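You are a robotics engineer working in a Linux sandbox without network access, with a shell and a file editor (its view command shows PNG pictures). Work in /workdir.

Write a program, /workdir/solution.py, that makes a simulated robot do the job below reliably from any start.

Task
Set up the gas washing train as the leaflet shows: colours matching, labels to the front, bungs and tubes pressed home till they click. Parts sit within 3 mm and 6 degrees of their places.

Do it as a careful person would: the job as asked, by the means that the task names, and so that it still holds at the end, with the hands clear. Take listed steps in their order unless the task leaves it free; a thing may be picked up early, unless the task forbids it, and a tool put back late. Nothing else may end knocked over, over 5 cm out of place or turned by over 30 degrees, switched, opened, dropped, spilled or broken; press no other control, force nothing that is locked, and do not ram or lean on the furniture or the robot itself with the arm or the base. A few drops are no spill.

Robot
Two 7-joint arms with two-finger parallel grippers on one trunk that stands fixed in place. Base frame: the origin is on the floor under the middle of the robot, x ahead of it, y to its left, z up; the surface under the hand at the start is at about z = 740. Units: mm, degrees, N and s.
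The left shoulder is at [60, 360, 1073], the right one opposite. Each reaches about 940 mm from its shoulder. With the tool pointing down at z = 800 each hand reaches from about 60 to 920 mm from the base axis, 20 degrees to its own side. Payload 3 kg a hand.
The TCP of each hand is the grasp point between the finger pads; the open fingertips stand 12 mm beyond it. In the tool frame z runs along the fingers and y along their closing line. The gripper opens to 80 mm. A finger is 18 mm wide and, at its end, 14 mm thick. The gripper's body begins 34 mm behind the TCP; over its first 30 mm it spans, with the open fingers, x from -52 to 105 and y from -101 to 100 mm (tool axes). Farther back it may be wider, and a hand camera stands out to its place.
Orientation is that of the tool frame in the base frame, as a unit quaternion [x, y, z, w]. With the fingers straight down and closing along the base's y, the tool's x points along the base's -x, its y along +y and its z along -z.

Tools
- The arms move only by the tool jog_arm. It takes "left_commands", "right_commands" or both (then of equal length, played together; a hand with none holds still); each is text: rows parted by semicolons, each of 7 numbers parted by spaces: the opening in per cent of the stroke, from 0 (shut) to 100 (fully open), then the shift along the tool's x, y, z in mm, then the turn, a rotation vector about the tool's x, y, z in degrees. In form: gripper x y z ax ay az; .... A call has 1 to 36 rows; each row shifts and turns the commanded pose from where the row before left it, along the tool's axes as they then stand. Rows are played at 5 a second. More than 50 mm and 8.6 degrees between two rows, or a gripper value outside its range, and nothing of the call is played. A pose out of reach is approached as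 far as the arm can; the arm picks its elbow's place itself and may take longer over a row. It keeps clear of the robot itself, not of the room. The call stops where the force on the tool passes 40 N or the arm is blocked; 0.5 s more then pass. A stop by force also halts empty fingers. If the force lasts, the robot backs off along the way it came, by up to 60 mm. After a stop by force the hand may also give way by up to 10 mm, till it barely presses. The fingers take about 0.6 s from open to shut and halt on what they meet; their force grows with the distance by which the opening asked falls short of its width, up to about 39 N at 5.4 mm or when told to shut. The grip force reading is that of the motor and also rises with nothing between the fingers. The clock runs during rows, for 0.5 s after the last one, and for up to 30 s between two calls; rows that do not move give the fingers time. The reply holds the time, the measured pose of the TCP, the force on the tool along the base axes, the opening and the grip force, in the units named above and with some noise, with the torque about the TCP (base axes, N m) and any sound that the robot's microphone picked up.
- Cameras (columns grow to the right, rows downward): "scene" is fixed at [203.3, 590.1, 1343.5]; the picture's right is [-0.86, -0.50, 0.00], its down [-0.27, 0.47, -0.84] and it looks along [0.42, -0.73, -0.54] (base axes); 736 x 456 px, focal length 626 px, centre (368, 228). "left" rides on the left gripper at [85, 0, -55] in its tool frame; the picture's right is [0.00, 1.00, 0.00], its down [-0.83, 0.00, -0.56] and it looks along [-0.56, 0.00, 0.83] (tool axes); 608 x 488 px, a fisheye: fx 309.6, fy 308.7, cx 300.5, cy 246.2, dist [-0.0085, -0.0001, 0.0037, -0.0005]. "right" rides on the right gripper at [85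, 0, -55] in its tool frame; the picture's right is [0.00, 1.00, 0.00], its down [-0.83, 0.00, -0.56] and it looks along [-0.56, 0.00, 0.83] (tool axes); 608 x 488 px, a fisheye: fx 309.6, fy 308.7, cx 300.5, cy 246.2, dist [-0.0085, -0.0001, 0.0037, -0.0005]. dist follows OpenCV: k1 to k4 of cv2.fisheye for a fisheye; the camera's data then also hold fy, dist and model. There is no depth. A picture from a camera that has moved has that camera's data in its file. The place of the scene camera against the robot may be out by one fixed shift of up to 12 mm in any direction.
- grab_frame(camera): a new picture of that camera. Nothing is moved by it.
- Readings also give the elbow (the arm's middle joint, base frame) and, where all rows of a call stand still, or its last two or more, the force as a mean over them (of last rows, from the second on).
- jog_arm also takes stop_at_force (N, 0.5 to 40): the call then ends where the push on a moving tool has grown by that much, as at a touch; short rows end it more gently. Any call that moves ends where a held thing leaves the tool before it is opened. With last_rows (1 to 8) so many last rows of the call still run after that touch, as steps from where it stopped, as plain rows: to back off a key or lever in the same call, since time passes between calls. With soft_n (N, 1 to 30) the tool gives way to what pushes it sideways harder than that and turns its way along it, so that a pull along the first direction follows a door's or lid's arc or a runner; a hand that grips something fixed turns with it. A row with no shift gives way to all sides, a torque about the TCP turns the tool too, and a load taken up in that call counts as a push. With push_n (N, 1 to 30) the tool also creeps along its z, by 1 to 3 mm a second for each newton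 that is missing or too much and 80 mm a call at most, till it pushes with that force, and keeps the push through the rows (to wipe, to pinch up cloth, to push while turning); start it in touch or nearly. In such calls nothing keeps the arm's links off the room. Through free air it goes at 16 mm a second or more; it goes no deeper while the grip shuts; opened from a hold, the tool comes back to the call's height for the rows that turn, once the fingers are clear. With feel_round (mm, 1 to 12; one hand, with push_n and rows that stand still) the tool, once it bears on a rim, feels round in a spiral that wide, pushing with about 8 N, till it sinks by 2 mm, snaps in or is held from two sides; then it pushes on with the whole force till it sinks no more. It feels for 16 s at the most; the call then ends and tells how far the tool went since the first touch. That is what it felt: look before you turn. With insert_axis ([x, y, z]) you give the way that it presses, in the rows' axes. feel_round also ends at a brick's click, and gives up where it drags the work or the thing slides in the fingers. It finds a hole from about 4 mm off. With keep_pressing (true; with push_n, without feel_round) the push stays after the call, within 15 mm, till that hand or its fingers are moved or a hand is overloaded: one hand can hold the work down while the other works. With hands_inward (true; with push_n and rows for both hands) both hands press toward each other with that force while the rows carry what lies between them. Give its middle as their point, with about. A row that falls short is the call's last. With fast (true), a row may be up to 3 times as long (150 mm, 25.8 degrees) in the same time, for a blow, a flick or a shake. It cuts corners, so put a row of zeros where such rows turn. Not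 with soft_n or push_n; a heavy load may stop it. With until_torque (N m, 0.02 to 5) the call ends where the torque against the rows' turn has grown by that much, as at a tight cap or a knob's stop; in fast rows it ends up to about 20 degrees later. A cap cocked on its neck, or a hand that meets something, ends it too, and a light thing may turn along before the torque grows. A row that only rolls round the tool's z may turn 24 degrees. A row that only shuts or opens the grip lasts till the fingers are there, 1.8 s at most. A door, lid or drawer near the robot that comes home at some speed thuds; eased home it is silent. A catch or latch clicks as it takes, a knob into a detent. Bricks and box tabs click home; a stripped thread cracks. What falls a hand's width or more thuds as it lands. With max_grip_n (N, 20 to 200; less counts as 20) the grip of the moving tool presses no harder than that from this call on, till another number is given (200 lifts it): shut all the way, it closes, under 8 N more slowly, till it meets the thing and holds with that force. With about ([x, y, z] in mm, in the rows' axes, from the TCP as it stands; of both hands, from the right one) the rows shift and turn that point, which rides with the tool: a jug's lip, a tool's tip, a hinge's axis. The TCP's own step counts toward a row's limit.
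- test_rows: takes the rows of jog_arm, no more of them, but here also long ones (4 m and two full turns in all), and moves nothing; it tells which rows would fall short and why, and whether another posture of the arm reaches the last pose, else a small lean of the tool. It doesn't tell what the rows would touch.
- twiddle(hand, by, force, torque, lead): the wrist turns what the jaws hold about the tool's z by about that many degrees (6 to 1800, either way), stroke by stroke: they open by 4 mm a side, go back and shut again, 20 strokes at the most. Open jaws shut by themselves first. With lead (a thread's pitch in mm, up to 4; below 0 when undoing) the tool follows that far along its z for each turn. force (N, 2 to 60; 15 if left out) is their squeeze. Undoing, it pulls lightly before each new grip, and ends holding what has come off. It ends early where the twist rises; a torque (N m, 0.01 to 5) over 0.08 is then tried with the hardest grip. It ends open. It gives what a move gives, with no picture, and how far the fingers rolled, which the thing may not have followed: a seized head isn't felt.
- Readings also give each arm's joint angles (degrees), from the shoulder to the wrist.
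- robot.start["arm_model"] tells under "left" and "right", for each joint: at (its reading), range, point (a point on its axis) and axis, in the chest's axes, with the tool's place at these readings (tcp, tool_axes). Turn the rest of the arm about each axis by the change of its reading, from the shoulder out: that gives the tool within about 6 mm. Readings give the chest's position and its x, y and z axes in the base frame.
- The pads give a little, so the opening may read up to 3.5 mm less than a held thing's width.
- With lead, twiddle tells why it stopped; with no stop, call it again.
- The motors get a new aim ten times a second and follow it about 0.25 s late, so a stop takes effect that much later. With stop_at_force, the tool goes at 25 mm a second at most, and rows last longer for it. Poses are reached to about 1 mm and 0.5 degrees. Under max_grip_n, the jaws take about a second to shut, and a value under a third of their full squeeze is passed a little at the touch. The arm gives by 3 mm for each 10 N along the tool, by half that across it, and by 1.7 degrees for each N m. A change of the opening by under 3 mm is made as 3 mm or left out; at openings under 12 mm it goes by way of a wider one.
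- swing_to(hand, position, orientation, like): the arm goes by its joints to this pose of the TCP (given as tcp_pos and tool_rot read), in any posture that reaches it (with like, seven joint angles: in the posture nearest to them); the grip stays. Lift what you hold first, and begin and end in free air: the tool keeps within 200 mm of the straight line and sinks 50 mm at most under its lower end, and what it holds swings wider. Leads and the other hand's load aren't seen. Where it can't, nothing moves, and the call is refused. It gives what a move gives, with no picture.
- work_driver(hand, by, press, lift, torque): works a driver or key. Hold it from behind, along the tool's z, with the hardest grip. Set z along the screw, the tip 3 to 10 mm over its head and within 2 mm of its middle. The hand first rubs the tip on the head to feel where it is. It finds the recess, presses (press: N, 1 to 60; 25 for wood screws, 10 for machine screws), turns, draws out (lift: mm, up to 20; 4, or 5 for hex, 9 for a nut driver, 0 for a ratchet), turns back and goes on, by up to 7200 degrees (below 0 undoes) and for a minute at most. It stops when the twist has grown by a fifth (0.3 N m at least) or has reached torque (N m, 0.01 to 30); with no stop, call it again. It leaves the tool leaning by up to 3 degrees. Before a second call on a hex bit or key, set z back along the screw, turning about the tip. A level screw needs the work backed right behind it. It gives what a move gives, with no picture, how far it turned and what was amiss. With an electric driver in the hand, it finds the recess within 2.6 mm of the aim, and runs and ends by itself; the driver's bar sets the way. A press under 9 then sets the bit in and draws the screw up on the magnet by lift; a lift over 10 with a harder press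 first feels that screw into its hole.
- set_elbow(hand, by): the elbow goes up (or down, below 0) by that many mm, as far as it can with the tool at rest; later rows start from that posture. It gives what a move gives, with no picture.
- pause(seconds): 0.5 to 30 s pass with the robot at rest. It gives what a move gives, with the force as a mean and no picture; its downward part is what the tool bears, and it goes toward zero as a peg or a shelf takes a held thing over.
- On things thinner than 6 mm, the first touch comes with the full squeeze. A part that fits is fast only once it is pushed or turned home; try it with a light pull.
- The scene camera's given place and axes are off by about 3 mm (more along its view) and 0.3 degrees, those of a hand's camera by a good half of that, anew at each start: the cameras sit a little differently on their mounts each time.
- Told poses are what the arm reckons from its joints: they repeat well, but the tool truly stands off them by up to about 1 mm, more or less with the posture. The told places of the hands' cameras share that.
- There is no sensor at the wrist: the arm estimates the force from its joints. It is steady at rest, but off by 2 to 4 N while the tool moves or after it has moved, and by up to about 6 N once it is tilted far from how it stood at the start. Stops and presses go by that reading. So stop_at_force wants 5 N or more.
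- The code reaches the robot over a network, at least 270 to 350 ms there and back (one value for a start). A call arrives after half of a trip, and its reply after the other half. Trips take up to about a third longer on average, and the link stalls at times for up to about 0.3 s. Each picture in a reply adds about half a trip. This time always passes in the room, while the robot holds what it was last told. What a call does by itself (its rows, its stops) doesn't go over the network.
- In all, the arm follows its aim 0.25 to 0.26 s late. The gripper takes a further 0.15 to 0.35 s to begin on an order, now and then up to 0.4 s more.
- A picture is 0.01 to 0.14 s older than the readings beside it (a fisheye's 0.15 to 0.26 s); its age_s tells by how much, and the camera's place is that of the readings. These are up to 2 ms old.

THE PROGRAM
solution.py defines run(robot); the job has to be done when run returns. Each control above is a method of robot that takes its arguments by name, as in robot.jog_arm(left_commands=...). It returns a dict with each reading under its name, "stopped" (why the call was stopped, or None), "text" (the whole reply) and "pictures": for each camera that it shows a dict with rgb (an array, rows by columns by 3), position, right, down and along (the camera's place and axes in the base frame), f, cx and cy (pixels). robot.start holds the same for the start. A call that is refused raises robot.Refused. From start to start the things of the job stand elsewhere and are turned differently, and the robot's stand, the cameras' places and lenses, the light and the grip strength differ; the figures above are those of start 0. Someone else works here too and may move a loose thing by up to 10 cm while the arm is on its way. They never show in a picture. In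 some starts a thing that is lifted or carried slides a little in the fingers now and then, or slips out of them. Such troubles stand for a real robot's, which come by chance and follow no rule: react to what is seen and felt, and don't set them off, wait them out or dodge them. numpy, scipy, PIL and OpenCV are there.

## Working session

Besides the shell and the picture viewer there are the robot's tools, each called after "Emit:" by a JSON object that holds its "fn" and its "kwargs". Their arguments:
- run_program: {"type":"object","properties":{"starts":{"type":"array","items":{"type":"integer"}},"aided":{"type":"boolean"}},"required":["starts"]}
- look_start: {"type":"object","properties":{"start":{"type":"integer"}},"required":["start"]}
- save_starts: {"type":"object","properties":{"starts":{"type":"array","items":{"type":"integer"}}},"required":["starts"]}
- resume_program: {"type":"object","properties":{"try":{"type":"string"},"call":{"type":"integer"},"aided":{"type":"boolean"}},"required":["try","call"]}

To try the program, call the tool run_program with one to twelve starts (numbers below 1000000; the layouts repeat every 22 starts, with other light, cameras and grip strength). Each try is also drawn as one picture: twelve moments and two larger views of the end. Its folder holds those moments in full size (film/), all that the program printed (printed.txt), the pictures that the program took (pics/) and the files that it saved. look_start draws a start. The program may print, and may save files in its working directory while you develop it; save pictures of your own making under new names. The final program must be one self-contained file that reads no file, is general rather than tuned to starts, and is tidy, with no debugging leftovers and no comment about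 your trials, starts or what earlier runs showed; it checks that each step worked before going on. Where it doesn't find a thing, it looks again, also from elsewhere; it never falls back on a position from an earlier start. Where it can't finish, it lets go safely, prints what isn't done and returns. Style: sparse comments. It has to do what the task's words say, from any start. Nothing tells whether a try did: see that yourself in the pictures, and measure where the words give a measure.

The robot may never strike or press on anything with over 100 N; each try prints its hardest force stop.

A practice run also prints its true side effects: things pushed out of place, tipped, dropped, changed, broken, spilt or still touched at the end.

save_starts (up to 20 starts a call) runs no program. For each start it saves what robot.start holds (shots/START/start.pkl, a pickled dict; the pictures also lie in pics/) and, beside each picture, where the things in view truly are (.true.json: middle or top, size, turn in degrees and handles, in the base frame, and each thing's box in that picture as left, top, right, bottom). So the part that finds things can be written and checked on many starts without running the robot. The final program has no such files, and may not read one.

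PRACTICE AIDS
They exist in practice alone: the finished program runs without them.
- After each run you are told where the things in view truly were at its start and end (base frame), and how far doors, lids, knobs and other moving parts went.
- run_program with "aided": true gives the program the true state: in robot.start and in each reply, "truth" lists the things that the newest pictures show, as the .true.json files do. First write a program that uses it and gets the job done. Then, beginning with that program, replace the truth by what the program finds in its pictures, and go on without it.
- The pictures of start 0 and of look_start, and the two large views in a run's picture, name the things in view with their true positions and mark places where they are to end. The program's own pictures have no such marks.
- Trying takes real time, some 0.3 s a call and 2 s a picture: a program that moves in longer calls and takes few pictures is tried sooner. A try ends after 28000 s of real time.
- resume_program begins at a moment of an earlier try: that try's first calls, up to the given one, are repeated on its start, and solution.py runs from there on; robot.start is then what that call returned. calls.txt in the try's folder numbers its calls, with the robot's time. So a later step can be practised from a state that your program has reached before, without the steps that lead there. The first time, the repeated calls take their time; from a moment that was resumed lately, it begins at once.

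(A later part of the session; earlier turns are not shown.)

```bash
cd /workdir && sed -n 1,340p src/e_parts.py
```

```text
# ---------------------------------------------------------------- parts

# A round stretch of a part that the fingers may pinch: how far behind its middle the TCP may stay, how far askew.
Grip = collections.namedtuple("Grip", "centre axis radius half backs skew cost")


def search_grid(near, step, z):
    if near is None:
        return floor_grid(np.arange(330, 1000, step), np.arange(-520, 480, step), z)
    span = np.arange(-140, 140, step)
    return floor_grid(near[0] + span, near[1] + span, z)


def pointing(axis):
    """A rotation whose z is the axis and whose y is about level."""
    side = unit(np.cross(Z, axis) if abs(axis[2]) < 0.96 else np.cross(axis, X))
    return np.array([np.cross(side, axis), side, axis]).T


def hold(point, yaw, pitch=0.0, roll=0.0):
    """A tool pose from above, leaning by pitch about its closing line and by roll across it."""
    return frame(point, tool_rotation(yaw) @ turn(X, roll) @ turn(Y, pitch))


@functools.cache
def slants():
    """Tool rotations from above with any yaw and many a lean, and how far they lean."""
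    ways = itertools.product(np.arange(0, 360, 7.5), range(-28, 57, 7), (0, -8, 8, -17, 17, -28, 28))
    rotations = np.array([hold((0, 0, 0), yaw, pitch, roll)[:3, :3] for yaw, pitch, roll in ways])
    return rotations, np.degrees(np.arccos(np.minimum(-rotations[:, 2, 2], 1)))


def lying_hold(point, radius, yaw, pitch):
    """A tool pose that pinches a rod along z, of this radius, as deep as the bench under it allows."""
    tool = hold(point, yaw, pitch)
    return shifted(tool, (radius - np.abs(turn(Y, pitch)[0]) @ (9, 0, 12) - 0.7) * unit(tool[:3, 2] * (1, 1, 0)))


def lying(height, tilt, spin=0):
    return frame(height * Z, turn(Y, tilt) @ turn(Z, spin))


def rings(*levels, count=8):
    """Points round the z axis, for each (height, radius)."""
    return np.array([radius * heading(a) + z * Z for z, radius in levels for a in np.arange(count) * 360 / count])


def lattice(xs, ys, zs):
    return np.array(list(itertools.product(xs, ys, zs)), float)


class Part:
    """A part's shape, how to find it and how to hold it. Its z points up when it is in place."""
    rods, round, rolls, lift, tip, firm = (), False, False, 30, (0, 0, 0), 0
    entered, leeway, give, sure = 6, 1.0, 2.5, 0.5
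    play, depths = (3, 0.2, 3, 1, 4, 1), range(6, 130, 12)

    def __init__(self, name, colour, place, seats=()):
        self.name, self.colour, self.place, self.seats = name, colour, place, seats
        self.pose, self.done, self.shifts = None, False, 0
        self.fallen, self.failures = False, []
        self.first_seen = self.last_seen = None

    def doubt(self, point):
        """Notes where the part was last known to be, if it is no longer certain where it is."""
        self.last_seen = point if self.last_seen is None else self.last_seen

    def grasp_table(self, fitting):
        """The tool's poses in the part's frame, the widths between the pads, and the costs."""
        rows = list(self.grasps(fitting))
        if not fitting and (self.fallen or lean(self.pose) > 15):
            rows += [row for grip in self.grips for row in self.pinches(grip)]
        return [np.array(column) for column in zip(*rows)]

    def pinches(self, grip):
        """Ways to pick the part up from however it lies."""
        centre, axis = apply(self.pose, grip.centre), self.pose[:3, :3] @ grip.axis
        rotations, leans = turn(Z, bearing(axis)) @ slants()[0], slants()[1]
        skews = np.arcsin(np.minimum(np.abs(rotations[:, :, 1] @ axis), 0.99))
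        askew = np.minimum((2 * grip.radius + 18 * np.sin(skews)) / np.cos(skews),
                           2 * grip.radius * np.cos(skews) + 2 * grip.half * np.sin(skews))
        widths = 2 * grip.radius + 4 * ((askew - 2 * grip.radius + 0.5) // 4)
        sunk = np.abs(rotations[:, 2]) @ (9, grip.radius + 18, 12) + 0.7 - (centre[2] - TABLE)
        least = np.maximum(sunk / -rotations[:, 2, 2], grip.backs[0])
        for backs in (least, least + 3.5):
            tools = inverse(self.pose) @ frames(centre - backs[:, None] * rotations[:, :, 2], Rotation.from_matrix(rotations))
            costs = grip.cost + leans / 20 + backs / 10 + (np.degrees(skews) / min(0.55 * grip.skew, 34)) ** 2
            usable = (np.degrees(skews) < grip.skew) & (backs < grip.backs[1])
            yield from zip(tools[usable], widths[usable], costs[usable])

    def swivelled(self, grasps, share=1.0):
        """The grasps as they are when the part is fitted."""
        return grasps

    def solids_at(self, pose):
        return [(pose @ own, half, corner) for own, half, corner in self.solids]

    def outlines(self, pose, view):
        eye = apply(inverse(pose), view.eye)
        lines = [rod_outline(np.array(a, float), np.array(b, float), radius, radius, eye) for a, b, radius in self.rods]
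        return [(self.colour + " tint", 0.015, placed(np.concatenate(lines, 1), pose))]

    def held_outlines(self, pose, view):
        return self.outlines(pose, view)

    def fit(self, views, pose):
        return fit_level(views, self.outlines, pose, reaches=(12, 6, 3, 2))

    def refit(self, views, bench):
        return self.fit(views, self.pose)

    def shown(self, view, pose):
        """The share of the part's plainer outlines in view that lies on or near an edge."""
        hits, count = 0, 0
        for name, floor, outline in (line for line in self.outlines(pose, view) if line[1] > 0.01):
            at, normal, good, seen = find_edges(view, name, outline, 4, floor)
            hits += (good & (np.linalg.norm(at - view.project(outline[0]), axis=1) < 2.5)).sum()
            count += seen.sum()
        return hits / count if count > 8 else 1.0

    def fit_held(self, views, grasp, more):
        """The grasp as it truly is, from views given in the tool's frame, and the share of the outline that fits."""
        return self.adjust_grasp(views, grasp, more, (16, 8, 4, 2))

    def adjust_grasp(self, views, grasp, more, reaches):
        def pose(x):
            return nudged(np.eye(4), x) @ inverse(grasp)

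        def outlines(x, view):  # x[6] lets blur thicken the outline, which else would pass for nearness
            return [(name, floor, np.stack([points + x[6] * inward, along, inward]))
                    for name, floor, (points, along, inward) in self.held_outlines(pose(x), view)] + more(pose(x), view)

        play = (2.5, 0.3, 2.5, 4, 4, 4) if self.fallen else self.play
        x, share = fit_outline(views, outlines, np.zeros(7), np.r_[play, 3] / 3, reaches)
        return inverse(pose(x)), share

    def find(self, views, bench, near=None):
        """The part's pose, or None if the views don't show it."""
        guess = self.guess(views, bench, near)
        if guess is None:
            return None
        pose, share = self.fit(nearest_views(views, guess[:3, 3], 4), guess)
        return pose if share > 0.3 else guess

    def home(self, tray, views=()):
        """Where the part goes, from what it goes into, which the views (if any) show."""
        pose = tray @ self.place
        if all(seat.done for seat, _ in self.seats):
            points = [seat.opening(views, x) for seat, x in self.seats]
            pose[:2, 3] = np.mean(points, 0)[:2]
            if len(points) == 2:
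                pose[:3, :3] = turn(Z, bearing(points[1] - points[0]))
        return pose

    def homes(self, home):
        """The poses in which the part may be let go."""
        return self.turned(home, range(0, 360, 15) if self.round else (0,))

    def turned(self, pose, yaws):
        """The pose turned about the part's tip."""
        return np.array([pose @ frame(self.tip, turn(Z, yaw)) @ frame(-np.array(self.tip)) for yaw in yaws])

    def likeness(self, views, poses):
        """How well the views show the part's marks at each of these poses."""
        return sum(weight * mosaic(views, name or self.colour, carried(poses, points)).mean(1)
                   for name, weight, points in self.marks)

    def unrest(self, poses, solids):
        """A cost for floating over what is there or sinking into it, and a small one for lying high."""
        points = np.vstack(part_points(self, np.eye(4)))
        world = carried(poses, points[:, :3])
        gaps = np.min([distance(shape, world) for shape in solids] + [world[..., 2] - TABLE], 0) - points[:, 3] + 1.5
        return 0.03 * np.maximum(np.abs(gaps.min(1)) - 1, 0) + 0.004 * np.minimum(world[..., 2].mean(1) - TABLE, 35)

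    def tumble(self, views, solids, poses, spreads, level=False):
        """Improves poses by chance steps of these sizes, dropping the worse ones. Returns the best and its score."""
        random, about = np.random.default_rng(0), frame(self.anchor, poses[0, :3, :3].T if level else np.eye(3))
        freedom = (1, 1, 0, 0, 0, 2.5) if level else (1, 1, 1, 2.5, 2.5, 2.5)
        middle = apply(poses[0], self.anchor)
        solids = [shape for shape in solids if distance(shape, middle) < 130]
        for spread in spreads:
            steps = random.normal(size=(900 // len(poses), len(poses), 6)) * spread * freedom
            steps *= random.random(steps.shape) < 0.6
            steps[0] = 0
            moves = frames(steps[..., :3].reshape(-1, 3), Rotation.from_rotvec(np.radians(steps[..., 3:].reshape(-1, 3))))
            tries = (poses @ about @ moves.reshape(len(steps), -1, 4, 4) @ inverse(about)).reshape(-1, 4, 4)
            scores = (self.likeness(views, tries) - self.unrest(tries, solids)).reshape(len(steps), -1)
            order = np.argsort(-scores.max(0))[:max(2 * len(poses) // 3, 2)]
            poses = tries.reshape(len(steps), -1, 4, 4)[scores.argmax(0)[order], order]
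        return poses[0], scores.max()

    def likeliest(self, views, solids):
        """The likeliest pose of the part however it may lie, and its score."""
        def far(points):
            away = points - (points if self.last_seen is None else self.last_seen)
            return 0.001 * np.maximum(np.linalg.norm(away[..., :2], axis=-1) - 150, 0)

        grids = [search_grid(None, 4.0, TABLE + z) for z in self.depths]
        layers = [mosaic(views, self.marks[0][0] or self.colour, grid) for grid in grids]
        cells = np.ravel([cv2.blur(layer, (3, 3)) - cv2.blur(layer, (25, 25)) for layer in layers])
        spots, cells = np.reshape(grids, (-1, 3))[cells > 0.15], cells[cells > 0.15]
        room = np.min([distance(shape, spots) for shape in solids], 0)
        cells *= (room > self.depths[0] - 5) * np.maximum(1 - 2 * far(spots), 0.1)
        best = None, 0.0
        for _ in range(6):
            if not cells.any() or best[1] > 0.9:
                break
            away = np.linalg.norm(spots - spots[cells.argmax()], axis=1)
            seeds = np.resize(spots[(away < 25) & (cells > 0.7 * cells.max())], (4000, 3))
            near, cells = nearest_views(views, seeds.mean(0), 5), cells * (away > 45)
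            yaws = Rotation.from_rotvec(np.arange(len(seeds))[:, None] * Z)
            flats = frames(0 * seeds + TABLE * Z, yaws) @ np.resize(self.lies, (len(seeds), 4, 4))
            strays = np.random.default_rng(0).uniform(-1.3, 1.3, seeds.shape) * self.depths[0]
            flats[:, :2, 3] += (seeds + strays - carried(flats, self.anchor[None])[:, 0])[:, :2]
            poses = np.vstack([frames(seeds, Rotation.random(len(seeds), 0)) @ frame(-self.anchor), flats])
            poses = poses[np.argsort(self.unrest(poses, []) / 3 - self.likeness(near, poses))[:60]]
            pose, score = self.refit_fallen(near, solids, self.tumble(near, solids, poses, (6, 5, 4, 3, 2.5, 2, 1.5))[0])
            best = max(best, (pose, score - far(pose[:3, 3]) - self.backdrop(views, pose)), key=lambda fit: fit[1])
        return best

    def backdrop(self, views, pose):
        """A cost for a pose at which it looked much the same already while the part was elsewhere."""
        if self.first_seen is None:
            return 0
        start, earlier = self.first_seen
        elsewhere = np.linalg.norm(apply(pose, self.anchor) - apply(start, self.anchor)) > 25
        return elsewhere * 2 * max(self.evidence(earlier, pose) - self.evidence(views, pose) + 0.3, 0)

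    def evidence(self, views, pose):
        return self.likeness(nearest_views(views, apply(pose, self.anchor), 5), pose[None])[0]

    def refit_fallen(self, views, solids, pose, twins=None):
        """Improves a pose, trying the ways of lying that look much like it too, and lays it flat if it nearly is."""
        twins = [pose @ frame(self.anchor, twin) @ frame(-self.anchor) for twin in twins or self.twins]
        fits = [self.tumble(views, solids, np.array([twin] * 2), (3, 2, 1.2, 0.8, 0.5)) for twin in twins]
        pose, score = max(fits, key=lambda fit: fit[1])
        if self.rolls:
            pose = frame(pose[:3, 3], pointing(pose[:3, 2]))
        for lie in self.lies:
            off = pose[:3, :3] @ lie[:3, :3].T
            flat = upright(0, 0, TABLE, bearing(off[:, 0] - np.cross(Z, off[:, 1]))) @ lie
            shift = apply(pose, self.anchor) - apply(flat, self.anchor)
            if lean(off) < 14 and abs(shift[2]) < 6:
                flats = np.array([shifted(flat, shift * (1, 1, 0))] * 2)
                flat, flat_score = self.tumble(views, solids, flats, (2, 1.2, 0.6), level=True)
                return flat if flat_score > score - 0.2 else pose, score
        return pose, score - 0.08

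    def find_anyhow(self, views, solids):
        """Takes the likeliest pose of all for the part's, unless the one found the usual way is as likely."""
        pose, score = self.likeliest(views, solids)
        if score < self.sure:
            return
        if self.pose is not None:
            away = np.linalg.norm(apply(pose, self.anchor) - apply(self.pose, self.anchor))
            same = away < 6 and pose[:3, 2] @ self.pose[:3, 2] > 0.96
            if same or self.evidence(views, self.pose) > self.evidence(views, pose) - 0.15:
                return
        self.pose, self.fallen = pose, True

    def resting(self):
        """How the part has to rest on the bench to be fitted from there."""
        return self.lies[0]

    def lettings(self):
        """The poses over a spot on the bench in which the part may be let go, with their costs."""
        return [(self.resting(), 0)]

    def as_it_is(self):
        """The part's pose, brought down over a spot on the bench."""
        pose = frame(rotation=self.pose[:3, :3]) @ frame(-self.anchor)
        points = np.vstack(part_points(self, pose))
        return raised(pose, (points[:, 3] - 1.5 - points[:, 2]).max())


class Bottle(Part):
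    """Origin under its foot; the label faces -y."""
    solids = [solid((0, 0, 30), (25, 25, 30), 6), solid((0, 0, 63), (25, 25, 5), 25), solid((0, 0, 74), (22, 22, 10), 22)]
    catches, hover, lift, sure = (17,), 27, 33, 0.42
    grips = [Grip(80 * Z, Z, 21.5, 4, (0, 3), 12, 1)]
    lies = [np.eye(4)] + [lying(25, 90, spin) for spin in range(0, 360, 90)] + [lying(84, 180)]
    anchor, depths = 42 * Z, (25, 45, 65)
    twins = [turn(X, flip) @ turn(Z, face) for flip in (0, 180) for face in range(0, 360, 90)]
    marks = [("foreign", 0.8, np.vstack([lattice((-21, 21), (-21, 21), (3, 20, 40, 57)), rings((81, 18))])),
             ("foreign", -0.8, np.vstack([lattice((-27, 27), (-27, 27), (-3, 20, 40, 66, 76)), rings((88, 20))])),
             ("", 0.6, lattice((-13, 0, 13), (-25,), (32, 54))), ("", 0.2, lattice((-13, 13), (-25,), (38, 48))),
             ("", -0.5, np.vstack([lattice((-20, 20), (-25,), (33, 43, 53)), lattice((-11, 0, 11), (-25,), (25, 61))])),
             ("dark", 0.3, rings((81, 19), count=12))]
    rims = np.array([(turn(Z, a) @ point, turn(Z, a) @ unit(normal)) for a in range(0, 360, 90)
                     for point, normal in [((23.2, 23.2, z), X + Y) for z in (6, 22, 38, 54)]
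                     + [((25, y, 0), X - Z) for y in (-16, 0, 16)]
                     + [(21.4 * heading(b) + z * Z, heading(b) + up * Z) for b in (0, 30, 60) for z, up in ((75, 0), (84, 1))]])

    def likeness(self, views, poses):
        """Adds how well it stands out along those of its rims that bound it in each view."""
        (points, normals), total, weight = self.rims.transpose(1, 0, 2), 0, 1
        for view in views:
            sights = unit(np.einsum("nji,nj->ni", poses[:, :3, :3], view.eye - poses[:, :3, 3]) - self.anchor)
            (inner, seen), (outer, _) = (view.warp("foreign", carried(poses, points + k * normals)) for k in (-4, 3.5))
            share = seen * ramp(np.abs(sights @ normals.T), 0.65, 0.3)
            total, weight = total + (share * (inner - outer)).sum(1), weight + share.sum(1)
        return 0.7 * total / weight + super().likeness(views, poses)

    def grasps(self, fitting):
        for pitch in (0, -15, 15, -30, 30):
            yield hold(57 * Z + pitch / 3.5 * Y, 90, pitch), 50, abs(pitch) / 12
        for yaw, pitch in itertools.product(range(0, 360, 10), range(-36, 37, 6)) if not fitting else ():
            yield hold(80 * Z, yaw, pitch), 43, 1 + abs(pitch) / 12
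        ways = itertools.product((12, 30, 48), range(0, 360, 90), (0, 180), range(-48, 49, 12))
        for z, face, yaw, pitch in ways if self.fallen else ():
            yield upright(0, 0, z, face) @ lying(0, 90) @ hold(8 * Z, yaw, pitch), 50, 2 + abs(pitch) / 12

    def lettings(self):
        return [(lie, lean(lie) / 9) for lie in self.lies[:5 if self.fallen else 1]]

    def home(self, tray, views=()):
        def outlines(pose, view):
            return [("light", 0.02, placed(rectangle((0, 0, 18.3), 25.75, 25.75, 1, (14, 14)), pose))]

        pose = tray @ self.place
        seen, share = fit_level(views, outlines, pose, (2, 2, 0.05), (4, 2)) if views else (pose, 0)
        return seen if share > 0.3 else pose

    def opening(self, views, x):
        if views:
            pose, share = self.fit(views, self.pose)
            if share > 0.3 and gap(pose, self.pose)[0] < 3:
                self.pose = pose
        return self.pose[:3, 3]

    def guess(self, views, bench, near):
        def ring(points):
            r = np.linalg.norm(points, axis=-1)
            return np.abs(r - 19) < 2.2, (r < 12) | (np.abs(r - 25.5) < 2.5)

        found, feet = [], []
        for z, around in ((0, near), (6, bench.tray[:, 3]), (23, bench.tray[:, 3])):
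            grid = search_grid(around, 2.0, TABLE + z + 81)
```

```bash
cd /workdir && sed -n 341,700p src/e_parts.py
```

```text
            found += [(score, x, y, TABLE + z) for score, x, y, _ in
                      match(mosaic(views, "dark", grid), grid, ring, 30, count=4, apart=45) if score > 0.27]
        for _, *foot in sorted(found, reverse=True):
            if bench.bears(foot) and len(feet) < 4 and all(np.linalg.norm(foot - other) > 45 for other in feet):
                feet.append(np.array(foot))
        if not feet:
            return None
        yaws = np.arange(0, 360, 4.0)
        labels = np.array([[self.label_scores(views, foot, yaws, colour) for foot in feet] for colour in COLOURS])
        for colour, k in zip(*linear_sum_assignment(labels.max(2), maximize=True)):
            if COLOURS[colour] == self.colour:
                return upright(*feet[k], yaws[labels[colour, k].argmax()])
        return None

    @staticmethod
    def label_scores(views, foot, yaws, colour):
        """How well a label of this colour shows on the bottle, for each way it may be turned."""
        spots = [(x, -25.2, z) for x in (-12, -4, 4, 12, -21, 21) for z in (33, 43, 53)]
        points = np.array([apply(upright(*foot, yaw), spots) for yaw in yaws])
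        normals, middle = np.array([heading(yaw - 90) for yaw in yaws]), foot + 43 * Z
        total, weight = np.zeros((2, len(yaws)))
        for view in nearest_views(views, middle, 8):
            value, seen = view.warp(colour, points)
            facing = normals @ unit(view.eye - middle)
            share = seen.mean(1) * np.maximum(facing - 0.1, -0.15 * facing)
            total += share * (value[:, :12].mean(1) - 0.7 * value[:, 12:].mean(1))
            weight += share
        return total / (weight + 0.1)

    def outlines(self, pose, view):
        label = placed(rectangle((0, 0, 0), 16, 14, -1, (9, 10)), pose @ frame((0, -25.2, 43), turn(X, 90)))
        facing = -unit(view.eye - apply(pose, (0, -25, 43))) @ pose[:3, 1]
        return [("light", 0.03, placed(circle((0, 0, 80.3), 21.4, 1, 30, apply(inverse(pose), view.eye)), pose)),
                (self.colour + "ness", 0.015 if facing > 0.15 else np.inf, label)]

    def held_outlines(self, pose, view):
        return self.outlines(pose, view)[1:]

    def fit(self, views, pose):
        return fit_level(views, self.outlines, pose, (10, 10, 10), (8, 4, 2))


class Bung(Part):
    """Origin in the middle of its top; the off-centre hole lies along x."""
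    solids = [solid((0, 0, -13), (19.6, 19.6, 13), 19.6)]
    catches, hover, give = (12,), 30, 4.5
    crown, play = [(0, 0, 0)], (0.2, 0.3, 3, 1, 4, 6)
    grips = [Grip(-13 * Z, Z, 18.5, 13, (8, 12), 90, 0)]
    rolls, lies = True, [frame(26 * Z), lying(19.4, 84), lying(0, 180)]
    anchor, twins = -13 * Z, [turn(X, a) for a in (0, 90, 180, 270)] + [turn(Y, 90), turn(Y, 270)]
    marks = [("", 2, rings((-1, 18.2), (-25, 15.6), count=16)), ("", -2, rings((1.5, 21.5), (-27.5, 18.4), count=16))]

    def grasps(self, fitting):
        for yaw, pitch in itertools.product(range(0, 360, 15), (0, -15, 15, -30, 30)[:3 if fitting else 5]):
            yield hold((2 + abs(pitch) / 10) * Z, yaw, pitch), 39, abs(pitch) / 5 + abs(wrap(yaw - 90)) / 150

    def lettings(self):
        """Let go at a slant, it tips onto its foot or, on the way there from its head, onto its side."""
        tilts = itertools.product((10, 20, 30, 84, 96, 108), range(0, 360, 30)) if self.fallen else ()
        return [(self.lies[0], 0)] + [(lying(max(26 * np.cos(np.radians(tilt)) + 16.7 * np.sin(np.radians(tilt)),
                                                 19.5 * np.sin(np.radians(tilt))), tilt, spin), tilt / 12) for tilt, spin in tilts]

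    def opening(self, views, x):
        if views:
            pose, share = fit_level(views, lambda p, view: self.outlines(p, view, (x,)), self.pose, (2, 2, 2), (5, 3, 2))
            if share > 0.3 and gap(pose, self.pose)[0] < 3:
                self.pose = pose
        return apply(self.pose, x * X)

    @staticmethod
    def bare(points, margin):
        """Which points of the top's plane lie this far inside the rim and off the holes."""
        middle, aside = (np.linalg.norm(points[..., :2] - (x, 0), axis=-1) for x in (0, 11))
        return np.minimum(19.6 - middle, np.minimum(middle, aside) - 4) > margin

    def guess(self, views, bench, near):
        grid = search_grid(near, 3.0, TABLE + 26)
        score, x, y, _ = match(mosaic(views, self.colour, grid), grid, patch(19, 19, 19, 12), 33)[0]
        return upright(x, y, TABLE + 26, 0) if score > 0.35 else None

    def outlines(self, pose, view, holes=(0, 11)):
        eye = apply(inverse(pose), view.eye)
        lines = [circle((0, 0, 0), 19.6, -1, 32, eye)] + [bore(x * X, eye) for x in holes]
        return [(self.colour + "ness", 0.03, placed(np.concatenate(lines, 1), pose))]

    def held_outlines(self, pose, view):
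        """The rubber is squashed along the fingers' closing line."""
        squash = max(37.3 - view.opening, 0) / 39
        eye, squashed = apply(inverse(pose), view.eye), frame(pose[:3, 3], np.diag(1 - squash * np.array([0.25, 1, 0])) @ pose[:3, :3])
        holes = np.concatenate([bore(x * X, eye) for x in (0, 11)], 1)
        return [(self.colour + " fill", 0.03, placed(rod_outline(-26 * Z, 0 * Z, 16.7, 19.6, eye, 10), squashed)),
                ("light", 0.03, placed(holes, squashed))]

    def fit(self, views, pose):
        pose, _ = fit_level(views, lambda p, view: self.outlines(p, view, ()), pose, reaches=(10, 5))
        yaws = np.arange(0, 360, 3.0)
        spots = np.array([11 * heading(a) for a in yaws])[:, None] + rings((0, 2), count=6)
        strength = mosaic(views, self.colour + "ness", apply(pose, spots)).mean(1)
        return fit_level(views, self.outlines, pose @ upright(0, 0, 0, yaws[strength.argmin()]), reaches=(3, 2))


class Tube(Part):
    """A glass part, whose tip goes into the last of its seats first."""
    entered, leeway = 20, 1.7

    def resting(self):
        return max(self.lies, key=lambda lie: lie[2, :3] @ self.pose[2, :3])

    def tip_outlines(self, pose, view, top, with_end):
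        """The glass tip in front of the bung, whose pose is top. Its middle is clear: only the walls show its end."""
        eye, tip = apply(inverse(pose), view.eye), self.tip + 2.5 * Z  # the last bit tapers and doesn't show
        sides = rod_outline(tip, tip + 28 * Z, 3, 3, eye, 10)[:, :20] * np.array([1, 1, -1])[:, None, None]
        near = bearing(eye - tip)
        ends = [(tip + 3 * heading(near + a), heading(near + 90), -Z) for a in (-60, -54, -48, 48, 54, 60)]
        outline = placed(np.concatenate([sides, np.stack(ends, 1)], 1) if with_end else sides, pose)
        points, eye = apply(inverse(top), outline[0]), apply(inverse(top), view.eye)
        behind = eye + (points - eye) * eye[2] / (eye[2] - points[:, 2:])
        return [(self.seats[-1][0].colour, np.where(Bung.bare(behind, 1.5), 0.03, np.inf), outline)]


class Link(Tube):
    """Origin in the middle of its sleeve; the long leg hangs at +x."""
    rods = (((-24, 0, 0), (24, 0, 0), 5.9), ((39.5, 0, -30), (39.5, 0, -24), 5), ((-39.5, 0, -30), (-39.5, 0, -24), 5))
    solids = [solid((0, 0, 0), (6, 6, 42.5), 6, turn(Y, 90)), solid((39.5, 0, -54), (4, 4, 54), 4),
              solid((-39.5, 0, -30), (4, 4, 30), 4)]
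    catches, hover, lift, tip, entered = (78, 30), 96, 93, (39.5, 0, -108), 34
    firm, crown, play = 30, [(x, 0, 6) for x in (0, 15, -15, 15)], (1.5, 0.15, 1.5, 4, 4, 0.7)
    grips = [Grip(0 * Z, X, 6, 25, (2, 10), 30, 0)] + [Grip((x, 0, -27), Z, 5, 3, (2, 10), 14, 2) for x in (39.5, -39.5)]
    grips += [Grip((39.5, 0, z), Z, 3, 10, (2, 11), 14, 1 - z / 30) for z in (-50, -63, -76, -89, -100)]
    lies = [lying(6, 88.4, spin) for spin in (90, -90)]
    anchor, twins = 0 * Z, [np.eye(3), turn(Z, 180)]
    marks = [("", 0.6, rings((-21, 3), (0, 3), (21, 3), count=4) @ turn(Y, 90)),
             ("", -0.5, rings((-28, 3), (-18, 9), (0, 9), (18, 9), (28, 3), count=4) @ turn(Y, 90)),
             ("", 0.5, lattice((-42.5, -36.5, 36.5, 42.5), (0,), (-28.5, -25.5))),
             ("glint", 0.4, lattice((39.5,), (0,), range(-102, -40, 6))),
             ("glint", -0.4, lattice((32, 47), (0,), range(-102, -40, 12)))]

    def grasps(self, fitting):
        """With the camera on the short leg's side, the hand has to lean aside for it to see the long one."""
        for yaw, pitch, roll in itertools.product((180, 0), (0, -15, 15, -30, 30), range(-40, 41, 10)):
            pose = hold((0, 0, 0), yaw, pitch, roll)
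            if yaw or abs(roll) >= 20:
                yield shifted(pose, -2 * pose[:3, 2]), 12, abs(pitch) / 12 + abs(roll) / 20 + 0.7 * (yaw == 0)
        for yaw, pitch in itertools.product((90, -90), (-48, -54)) if lean(self.pose) > 45 else ():
            yield lying_hold((39.5, 0, -25), 5.2, yaw, pitch), 10, 2 + 2 * (not fitting)

    def swivelled(self, grasps, share=1.0):
        """Held by the long leg's collar, the link is turned about that till the leg is near the fingers' line."""
        slant = np.degrees(np.arcsin(grasps[:, 1, 2]))
        angles = share * (27 * np.sign(slant) - slant) * (np.abs(grasps[:, 0, 1]) > 0.95)
        collar = np.array([39.5, 0, -27])
        return np.reshape([frame(collar, turn(X, a)) @ frame(-collar) for a in angles], (-1, 4, 4)) @ grasps

    def homes(self, home):
        """A fallen link is first hung into its seat by the long leg alone, and then taken anew by its sleeve."""
        return raised(self.turned(home, range(0, 360, 20)), 37) if self.fallen else home[None]

    def guess(self, views, bench, near):
        if all(seat.done for seat, _ in self.seats):
            hanging = self.turned(self.home(bench.tray), range(0, 360, 3))
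            hanging = np.vstack([raised(hanging, height) for height in range(1, 34, 4)])
            scores = self.likeness(nearest_views(views, hanging[0, :3, 3], 5), hanging)
            if scores.max() > 0.5:
                return hanging[scores.argmax()]
        grid = search_grid(near, 2.0, TABLE + 116)
        score, x, y, yaw = match(mosaic(views, self.colour, grid), grid, patch(24, 6), 38, np.arange(-130, -50, 4.0))[0]
        return upright(x, y, TABLE + 116, yaw) if score > 0.3 else None

    def refit(self, views, bench):
        """A link that hangs by one leg, higher than in the rack, may lean."""
        pose, share = self.fit(views, self.pose)
        if pose[2, 3] < TABLE + 125:
            return pose, share
        x, share = fit_outline(views, lambda x, view: self.outlines(nudged(pose, x), view),
                               np.zeros(6), np.array([1, 1, 2, 0.7, 0.7, 1]), (6, 3, 2))
        return nudged(pose, x), share


class DryingTube(Tube):
    """Origin under its collar."""
    rods, round = (((0, 0, 0), (0, 0, 6), 5.2),), True
    solids = [solid((0, 0, 4.5), (4, 4, 34.5), 4), solid((0, 0, 56.5), (9, 9, 17.5), 9)]
    catches, hover, lift, tip = (30,), 74, 45, (0, 0, -30)
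    crown, play = [(0, 0, 74)], (1, 0.2, 0.5, 2, 4, 2)
    grips = [Grip(57 * Z, Z, 8.6, 17, (2, 10), 65, 0), Grip(3 * Z, Z, 5, 3, (2, 10), 45, 3), Grip(-18 * Z, Z, 3, 12, (2, 10), 30, 4)]
    rolls, lies = True, [lying(8.6, 90)]
    anchor, twins = 57 * Z, [np.eye(3), turn(X, 180)]
    marks = [("pale", 0.9, rings((44, 5), (57, 5), (71, 5), count=6)), ("pale", 0.3, rings((3, 3), count=4)),
             ("pale", -0.9, rings((3, 10), (22, 8), (44, 13), (57, 13), (71, 13), (79, 5), count=6)),
             ("glint", 0.3, lattice((0,), (0,), range(-26, 36, 5))), ("glint", -0.3, rings((-20, 8), (-8, 8), (20, 8), count=4))]

    def grasps(self, fitting):
        for yaw, pitch in itertools.product(range(0, 360, 30), (0, -15, 15, -30, 30, -45, 45)):
            yield hold(59 * Z, yaw, pitch), 17.5, abs(pitch) / 15
        for yaw, pitch in itertools.product(range(0, 360, 30), (-45, -51)):
            yield lying_hold(58 * Z, 8.6, yaw, pitch), 17.5, 4

    def guess(self, views, bench, near):
        feet = apply(bench.rack, np.arange(-160, 160, 1.0)[:, None] * X + 86 * Z)

        def around(name, height, radius):
            return mosaic(views, name, feet[:, None] + rings((height, radius))).mean(1)

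        score = (around("white", 5, 3.5) - around("white", 0, 10)) * around("white", 72, 4)
        return frame(feet[score.argmax()], bench.rack[:3, :3]) if score.max() > 0.1 else None

    def held_outlines(self, pose, view):
        eye = apply(inverse(pose), view.eye) - 6 * Z
        near_rim = placed(circle(6 * Z, 5.2, -1, 20, eye)[:, np.r_[-4:4]], pose)
        return [("whiteness", 0.02, self.outlines(pose, view)[0][2]),
                ("whiteness", 0.02 if unit(eye)[2] > 0.4 else np.inf, near_rim)]

    def fit_held(self, views, grasp, more):
        """The collar's upper and lower rim are easily mixed up, so the fit starts from several slants."""
        fits = [self.adjust_grasp(views, nudged(grasp, (0, 0, 0, 0, pitch, 0)), more, (5, 3, 2)) for pitch in (0, -3, 3)]
        return max(fits + [super().fit_held(views, grasp, more)], key=lambda fit: fit[1] - gap(fit[0], grasp)[1] / 100)

    def fit(self, views, pose):
        return fit_level(views, self.outlines, pose, (10, 10, 0.01), (5, 3, 2))


class Funnel(Tube):
    """Origin under its collar; the bulb lies along z."""
    rods, round = (((0, 0, 0), (0, 0, 6), 5.2),), True
    solids = [solid((0, 0, -16), (3, 3, 62), 3), solid((0, 0, 3), (5.2, 5.2, 3), 5.2),
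              solid((0, 0, 50), (10, 10, 4), 10), solid((0, 0, 65), (15.5, 15.5, 12), 15.5)]
    catches, hover, tip = (78,), 122, (0, 0, -78)
    crown, play = [(0, 0, 77)], (2, 0.3, 2, 3, 3, 3)
    grips = [Grip(62 * Z, Z, 15.5, 11, (2, 9.5), 62, 0), Grip(3 * Z, Z, 5, 3, (2, 10), 14, 2)]
    grips += [Grip(z * Z, Z, 3, 10, (2, 11), 14, 2 - z / 25) for z in (-25, -45, -60)]
    rolls, lies = True, [lying(10.1, 85)]
    anchor, twins = 3 * Z, [np.eye(3), turn(X, 180)]
    marks = [("", 0.6, rings((1.5, 3), (4.5, 3), count=4)), ("", -0.6, rings((-5, 3), (3, 10), (11, 3), count=4)),
             ("glint", 0.7, lattice((0,), (0,), np.r_[-74:-6:6, 12:44:6])), ("glint", -0.7, rings(*((z, 8) for z in (-65, -45, -25, 25)), count=4)),
             ("foreign", 0.4, rings((58, 11), (72, 12), count=6)), ("foreign", -0.4, rings((58, 22), (84, 12), count=6))]

    def grasps(self, fitting):
        """It is held by the bulb so that the hand's camera sees the tip."""
        for roll, pitch in itertools.product((0, -5, 5), (42, 38)):
            rotation = turn(Y, -85) @ turn(X, roll) @ DOWN @ turn(Y, pitch)
            yield frame(62 * Z, rotation) @ frame(-(2 + abs(roll) / 1.4) * Z), 31, abs(roll) / 7 + (43 - pitch) / 4 + 2 * (not fitting)

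    def guess(self, views, bench, near):
        spots = []
        for z in TABLE + np.arange(9, 36, 8.0):
            grid = search_grid(near, 2.5, z)
            peaks = match(mosaic(views, "red", grid), grid, patch(5, 5, 5, 9), 15, count=5)
            spots += [(score, x, y, z) for score, x, y, _ in peaks if score > 0.1]
        collars = []
        for _, *spot in sorted(spots, reverse=True):
            if len(collars) < 4 and all(np.linalg.norm(spot - c) > 25 for c in collars):
                collars.append(np.array(spot))
        score, pose = max((self.along_stem(nearest_views(views, c, 6), c) for c in collars),
                          key=lambda found: found[0], default=(0, None))
        return pose if score > 0.22 else None

    @staticmethod
    def along_stem(views, collar):
        """Looks for the pale stem through a red spot and for the bulb at its end. Returns a score and the pose."""
        span = np.arange(-7, 7.1, 1.0)
        cloud = collar + np.stack(np.meshgrid(span, span, span), -1).reshape(-1, 3)
        redness = mosaic(views, "red", cloud)
        collar = np.average(cloud, 0, np.maximum(redness - 0.7 * redness.max(), 0) + 1e-9)
        axes = np.array([np.cos(p) * heading(a) + np.sin(p) * Z
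                         for a in np.arange(0, 360, 2.0) for p in np.radians(np.arange(-19, 24, 3.0))])
        sides = unit(np.cross(Z, axes))

        def glint(along, across):
            return mosaic(views, "glint", collar + np.asarray(along)[:, None, None] * axes + across * sides).mean(0)

        stem, bulb = np.r_[np.arange(-78, -8, 6.0), np.arange(9, 42, 6.0)], np.arange(52, 72, 6.0)
        score = glint(stem, 0) - (glint(stem, -8) + glint(stem, 8)) / 2
        score += sum(glint(bulb, k) - glint(-bulb, k) for k in (-11, -7, 7, 11)) / 8
        sunk = TABLE - collar[2] + np.maximum(15.5 - 62 * axes[:, 2], 3 + 81 * axes[:, 2])
        score -= 0.04 * np.maximum(sunk - 2, 0)
        best = score.argmax()
        return score[best] * redness.max(), frame(collar - 3 * axes[best], pointing(axes[best]))

    def outlines(self, pose, view):
        eye = apply(inverse(pose), view.eye)
        stem = [rod_outline(a * Z, b * Z, 2.3, 2.3, eye, n)[:, :2 * n] for a, b, n in ((-84, 2, 14), (6, 46, 6))]
        return super().outlines(pose, view) + [("pallor", 0.006, placed(np.concatenate(stem, 1), pose))]

    def refit(self, views, bench):
        guess = self.guess(views, bench, self.pose[:3, 3]) if len(views) == 2 else None
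        return self.fit(views, self.pose if guess is None else guess)

    def fit(self, views, pose):
        x, share = fit_outline(views, lambda x, view: self.outlines(nudged(pose, np.r_[x, 0]), view),
                               np.zeros(5), np.array([2, 3, 3, 2, 1]), (5, 3, 2))
        pose = nudged(pose, np.r_[x, 0])
        aloft = apply(pose, [62 * Z, self.tip])[:, 2] - TABLE - (15.5, 3)
        if aloft.max() < 6:
            flat = upright(*pose[:2, 3], TABLE, bearing(pose[:, 2])) @ self.lies[0]
            return fit_level(views, self.outlines, flat, (2, 2, 1), (3, 2))
        return raised(frame(pose[:3, 3], pointing(pose[:3, 2])), max(-aloft.min(), 0)), share


class Rack(Part):
    """The tubing rack, which may be slid out of the way for a while. Origin under its middle."""
    solids = [solid((0, 0, 2.5), (171, 31, 2.5)), solid((0, 0, 75), (169, 12, 11)),
              solid((-164, 0, 40), (5, 12, 40)), solid((164, 0, 40), (5, 12, 40))]
    anchor, lift = 86 * Z, 0

    def __init__(self, pose):
        super().__init__("tubing rack", "wood", None)
        self.pose = pose

    def grasps(self, fitting):
        for x, yaw, pitch in itertools.product(range(-150, 151, 15), (0, 180), (0, -15, 15, -30, 30)):
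            yield hold((x, 0, 82), yaw, pitch), 24, abs(x) / 100 + abs(pitch) / 12

    def outlines(self, pose, view):
        return rack_outlines(pose, view)

    def refit(self, views, bench):
        return fit_level(views, self.outlines, self.pose, (2, 2, 1), (4, 2))[0], 1.0


def parts_list():
    """The parts in the leaflet's order, each with its place in the tray's frame and the openings it goes into."""
    bottles = [Bottle(c + " bottle", c, frame((x, 0, 6))) for c, x in zip(COLOURS, (-90, 0, 90))]
    red, blue, yellow = [Bung(b.colour + " bung", b.colour, raised(b.place, 98), [(b, 0)]) for b in bottles]
    return bottles + [red, blue, yellow,
                      Link("blue link tube", "blue", frame((-39.5, 0, 134)), [(red, 11), (blue, 0)]),
                      Link("yellow link tube", "yellow", frame((50.5, 0, 134)), [(blue, 11), (yellow, 0)]),
                      Funnel("thistle funnel", "red", frame((-90, 0, 104)), [(red, 0)]),
                      DryingTube("drying tube", "white", frame((101, 0, 104)), [(yellow, 11)])]
```

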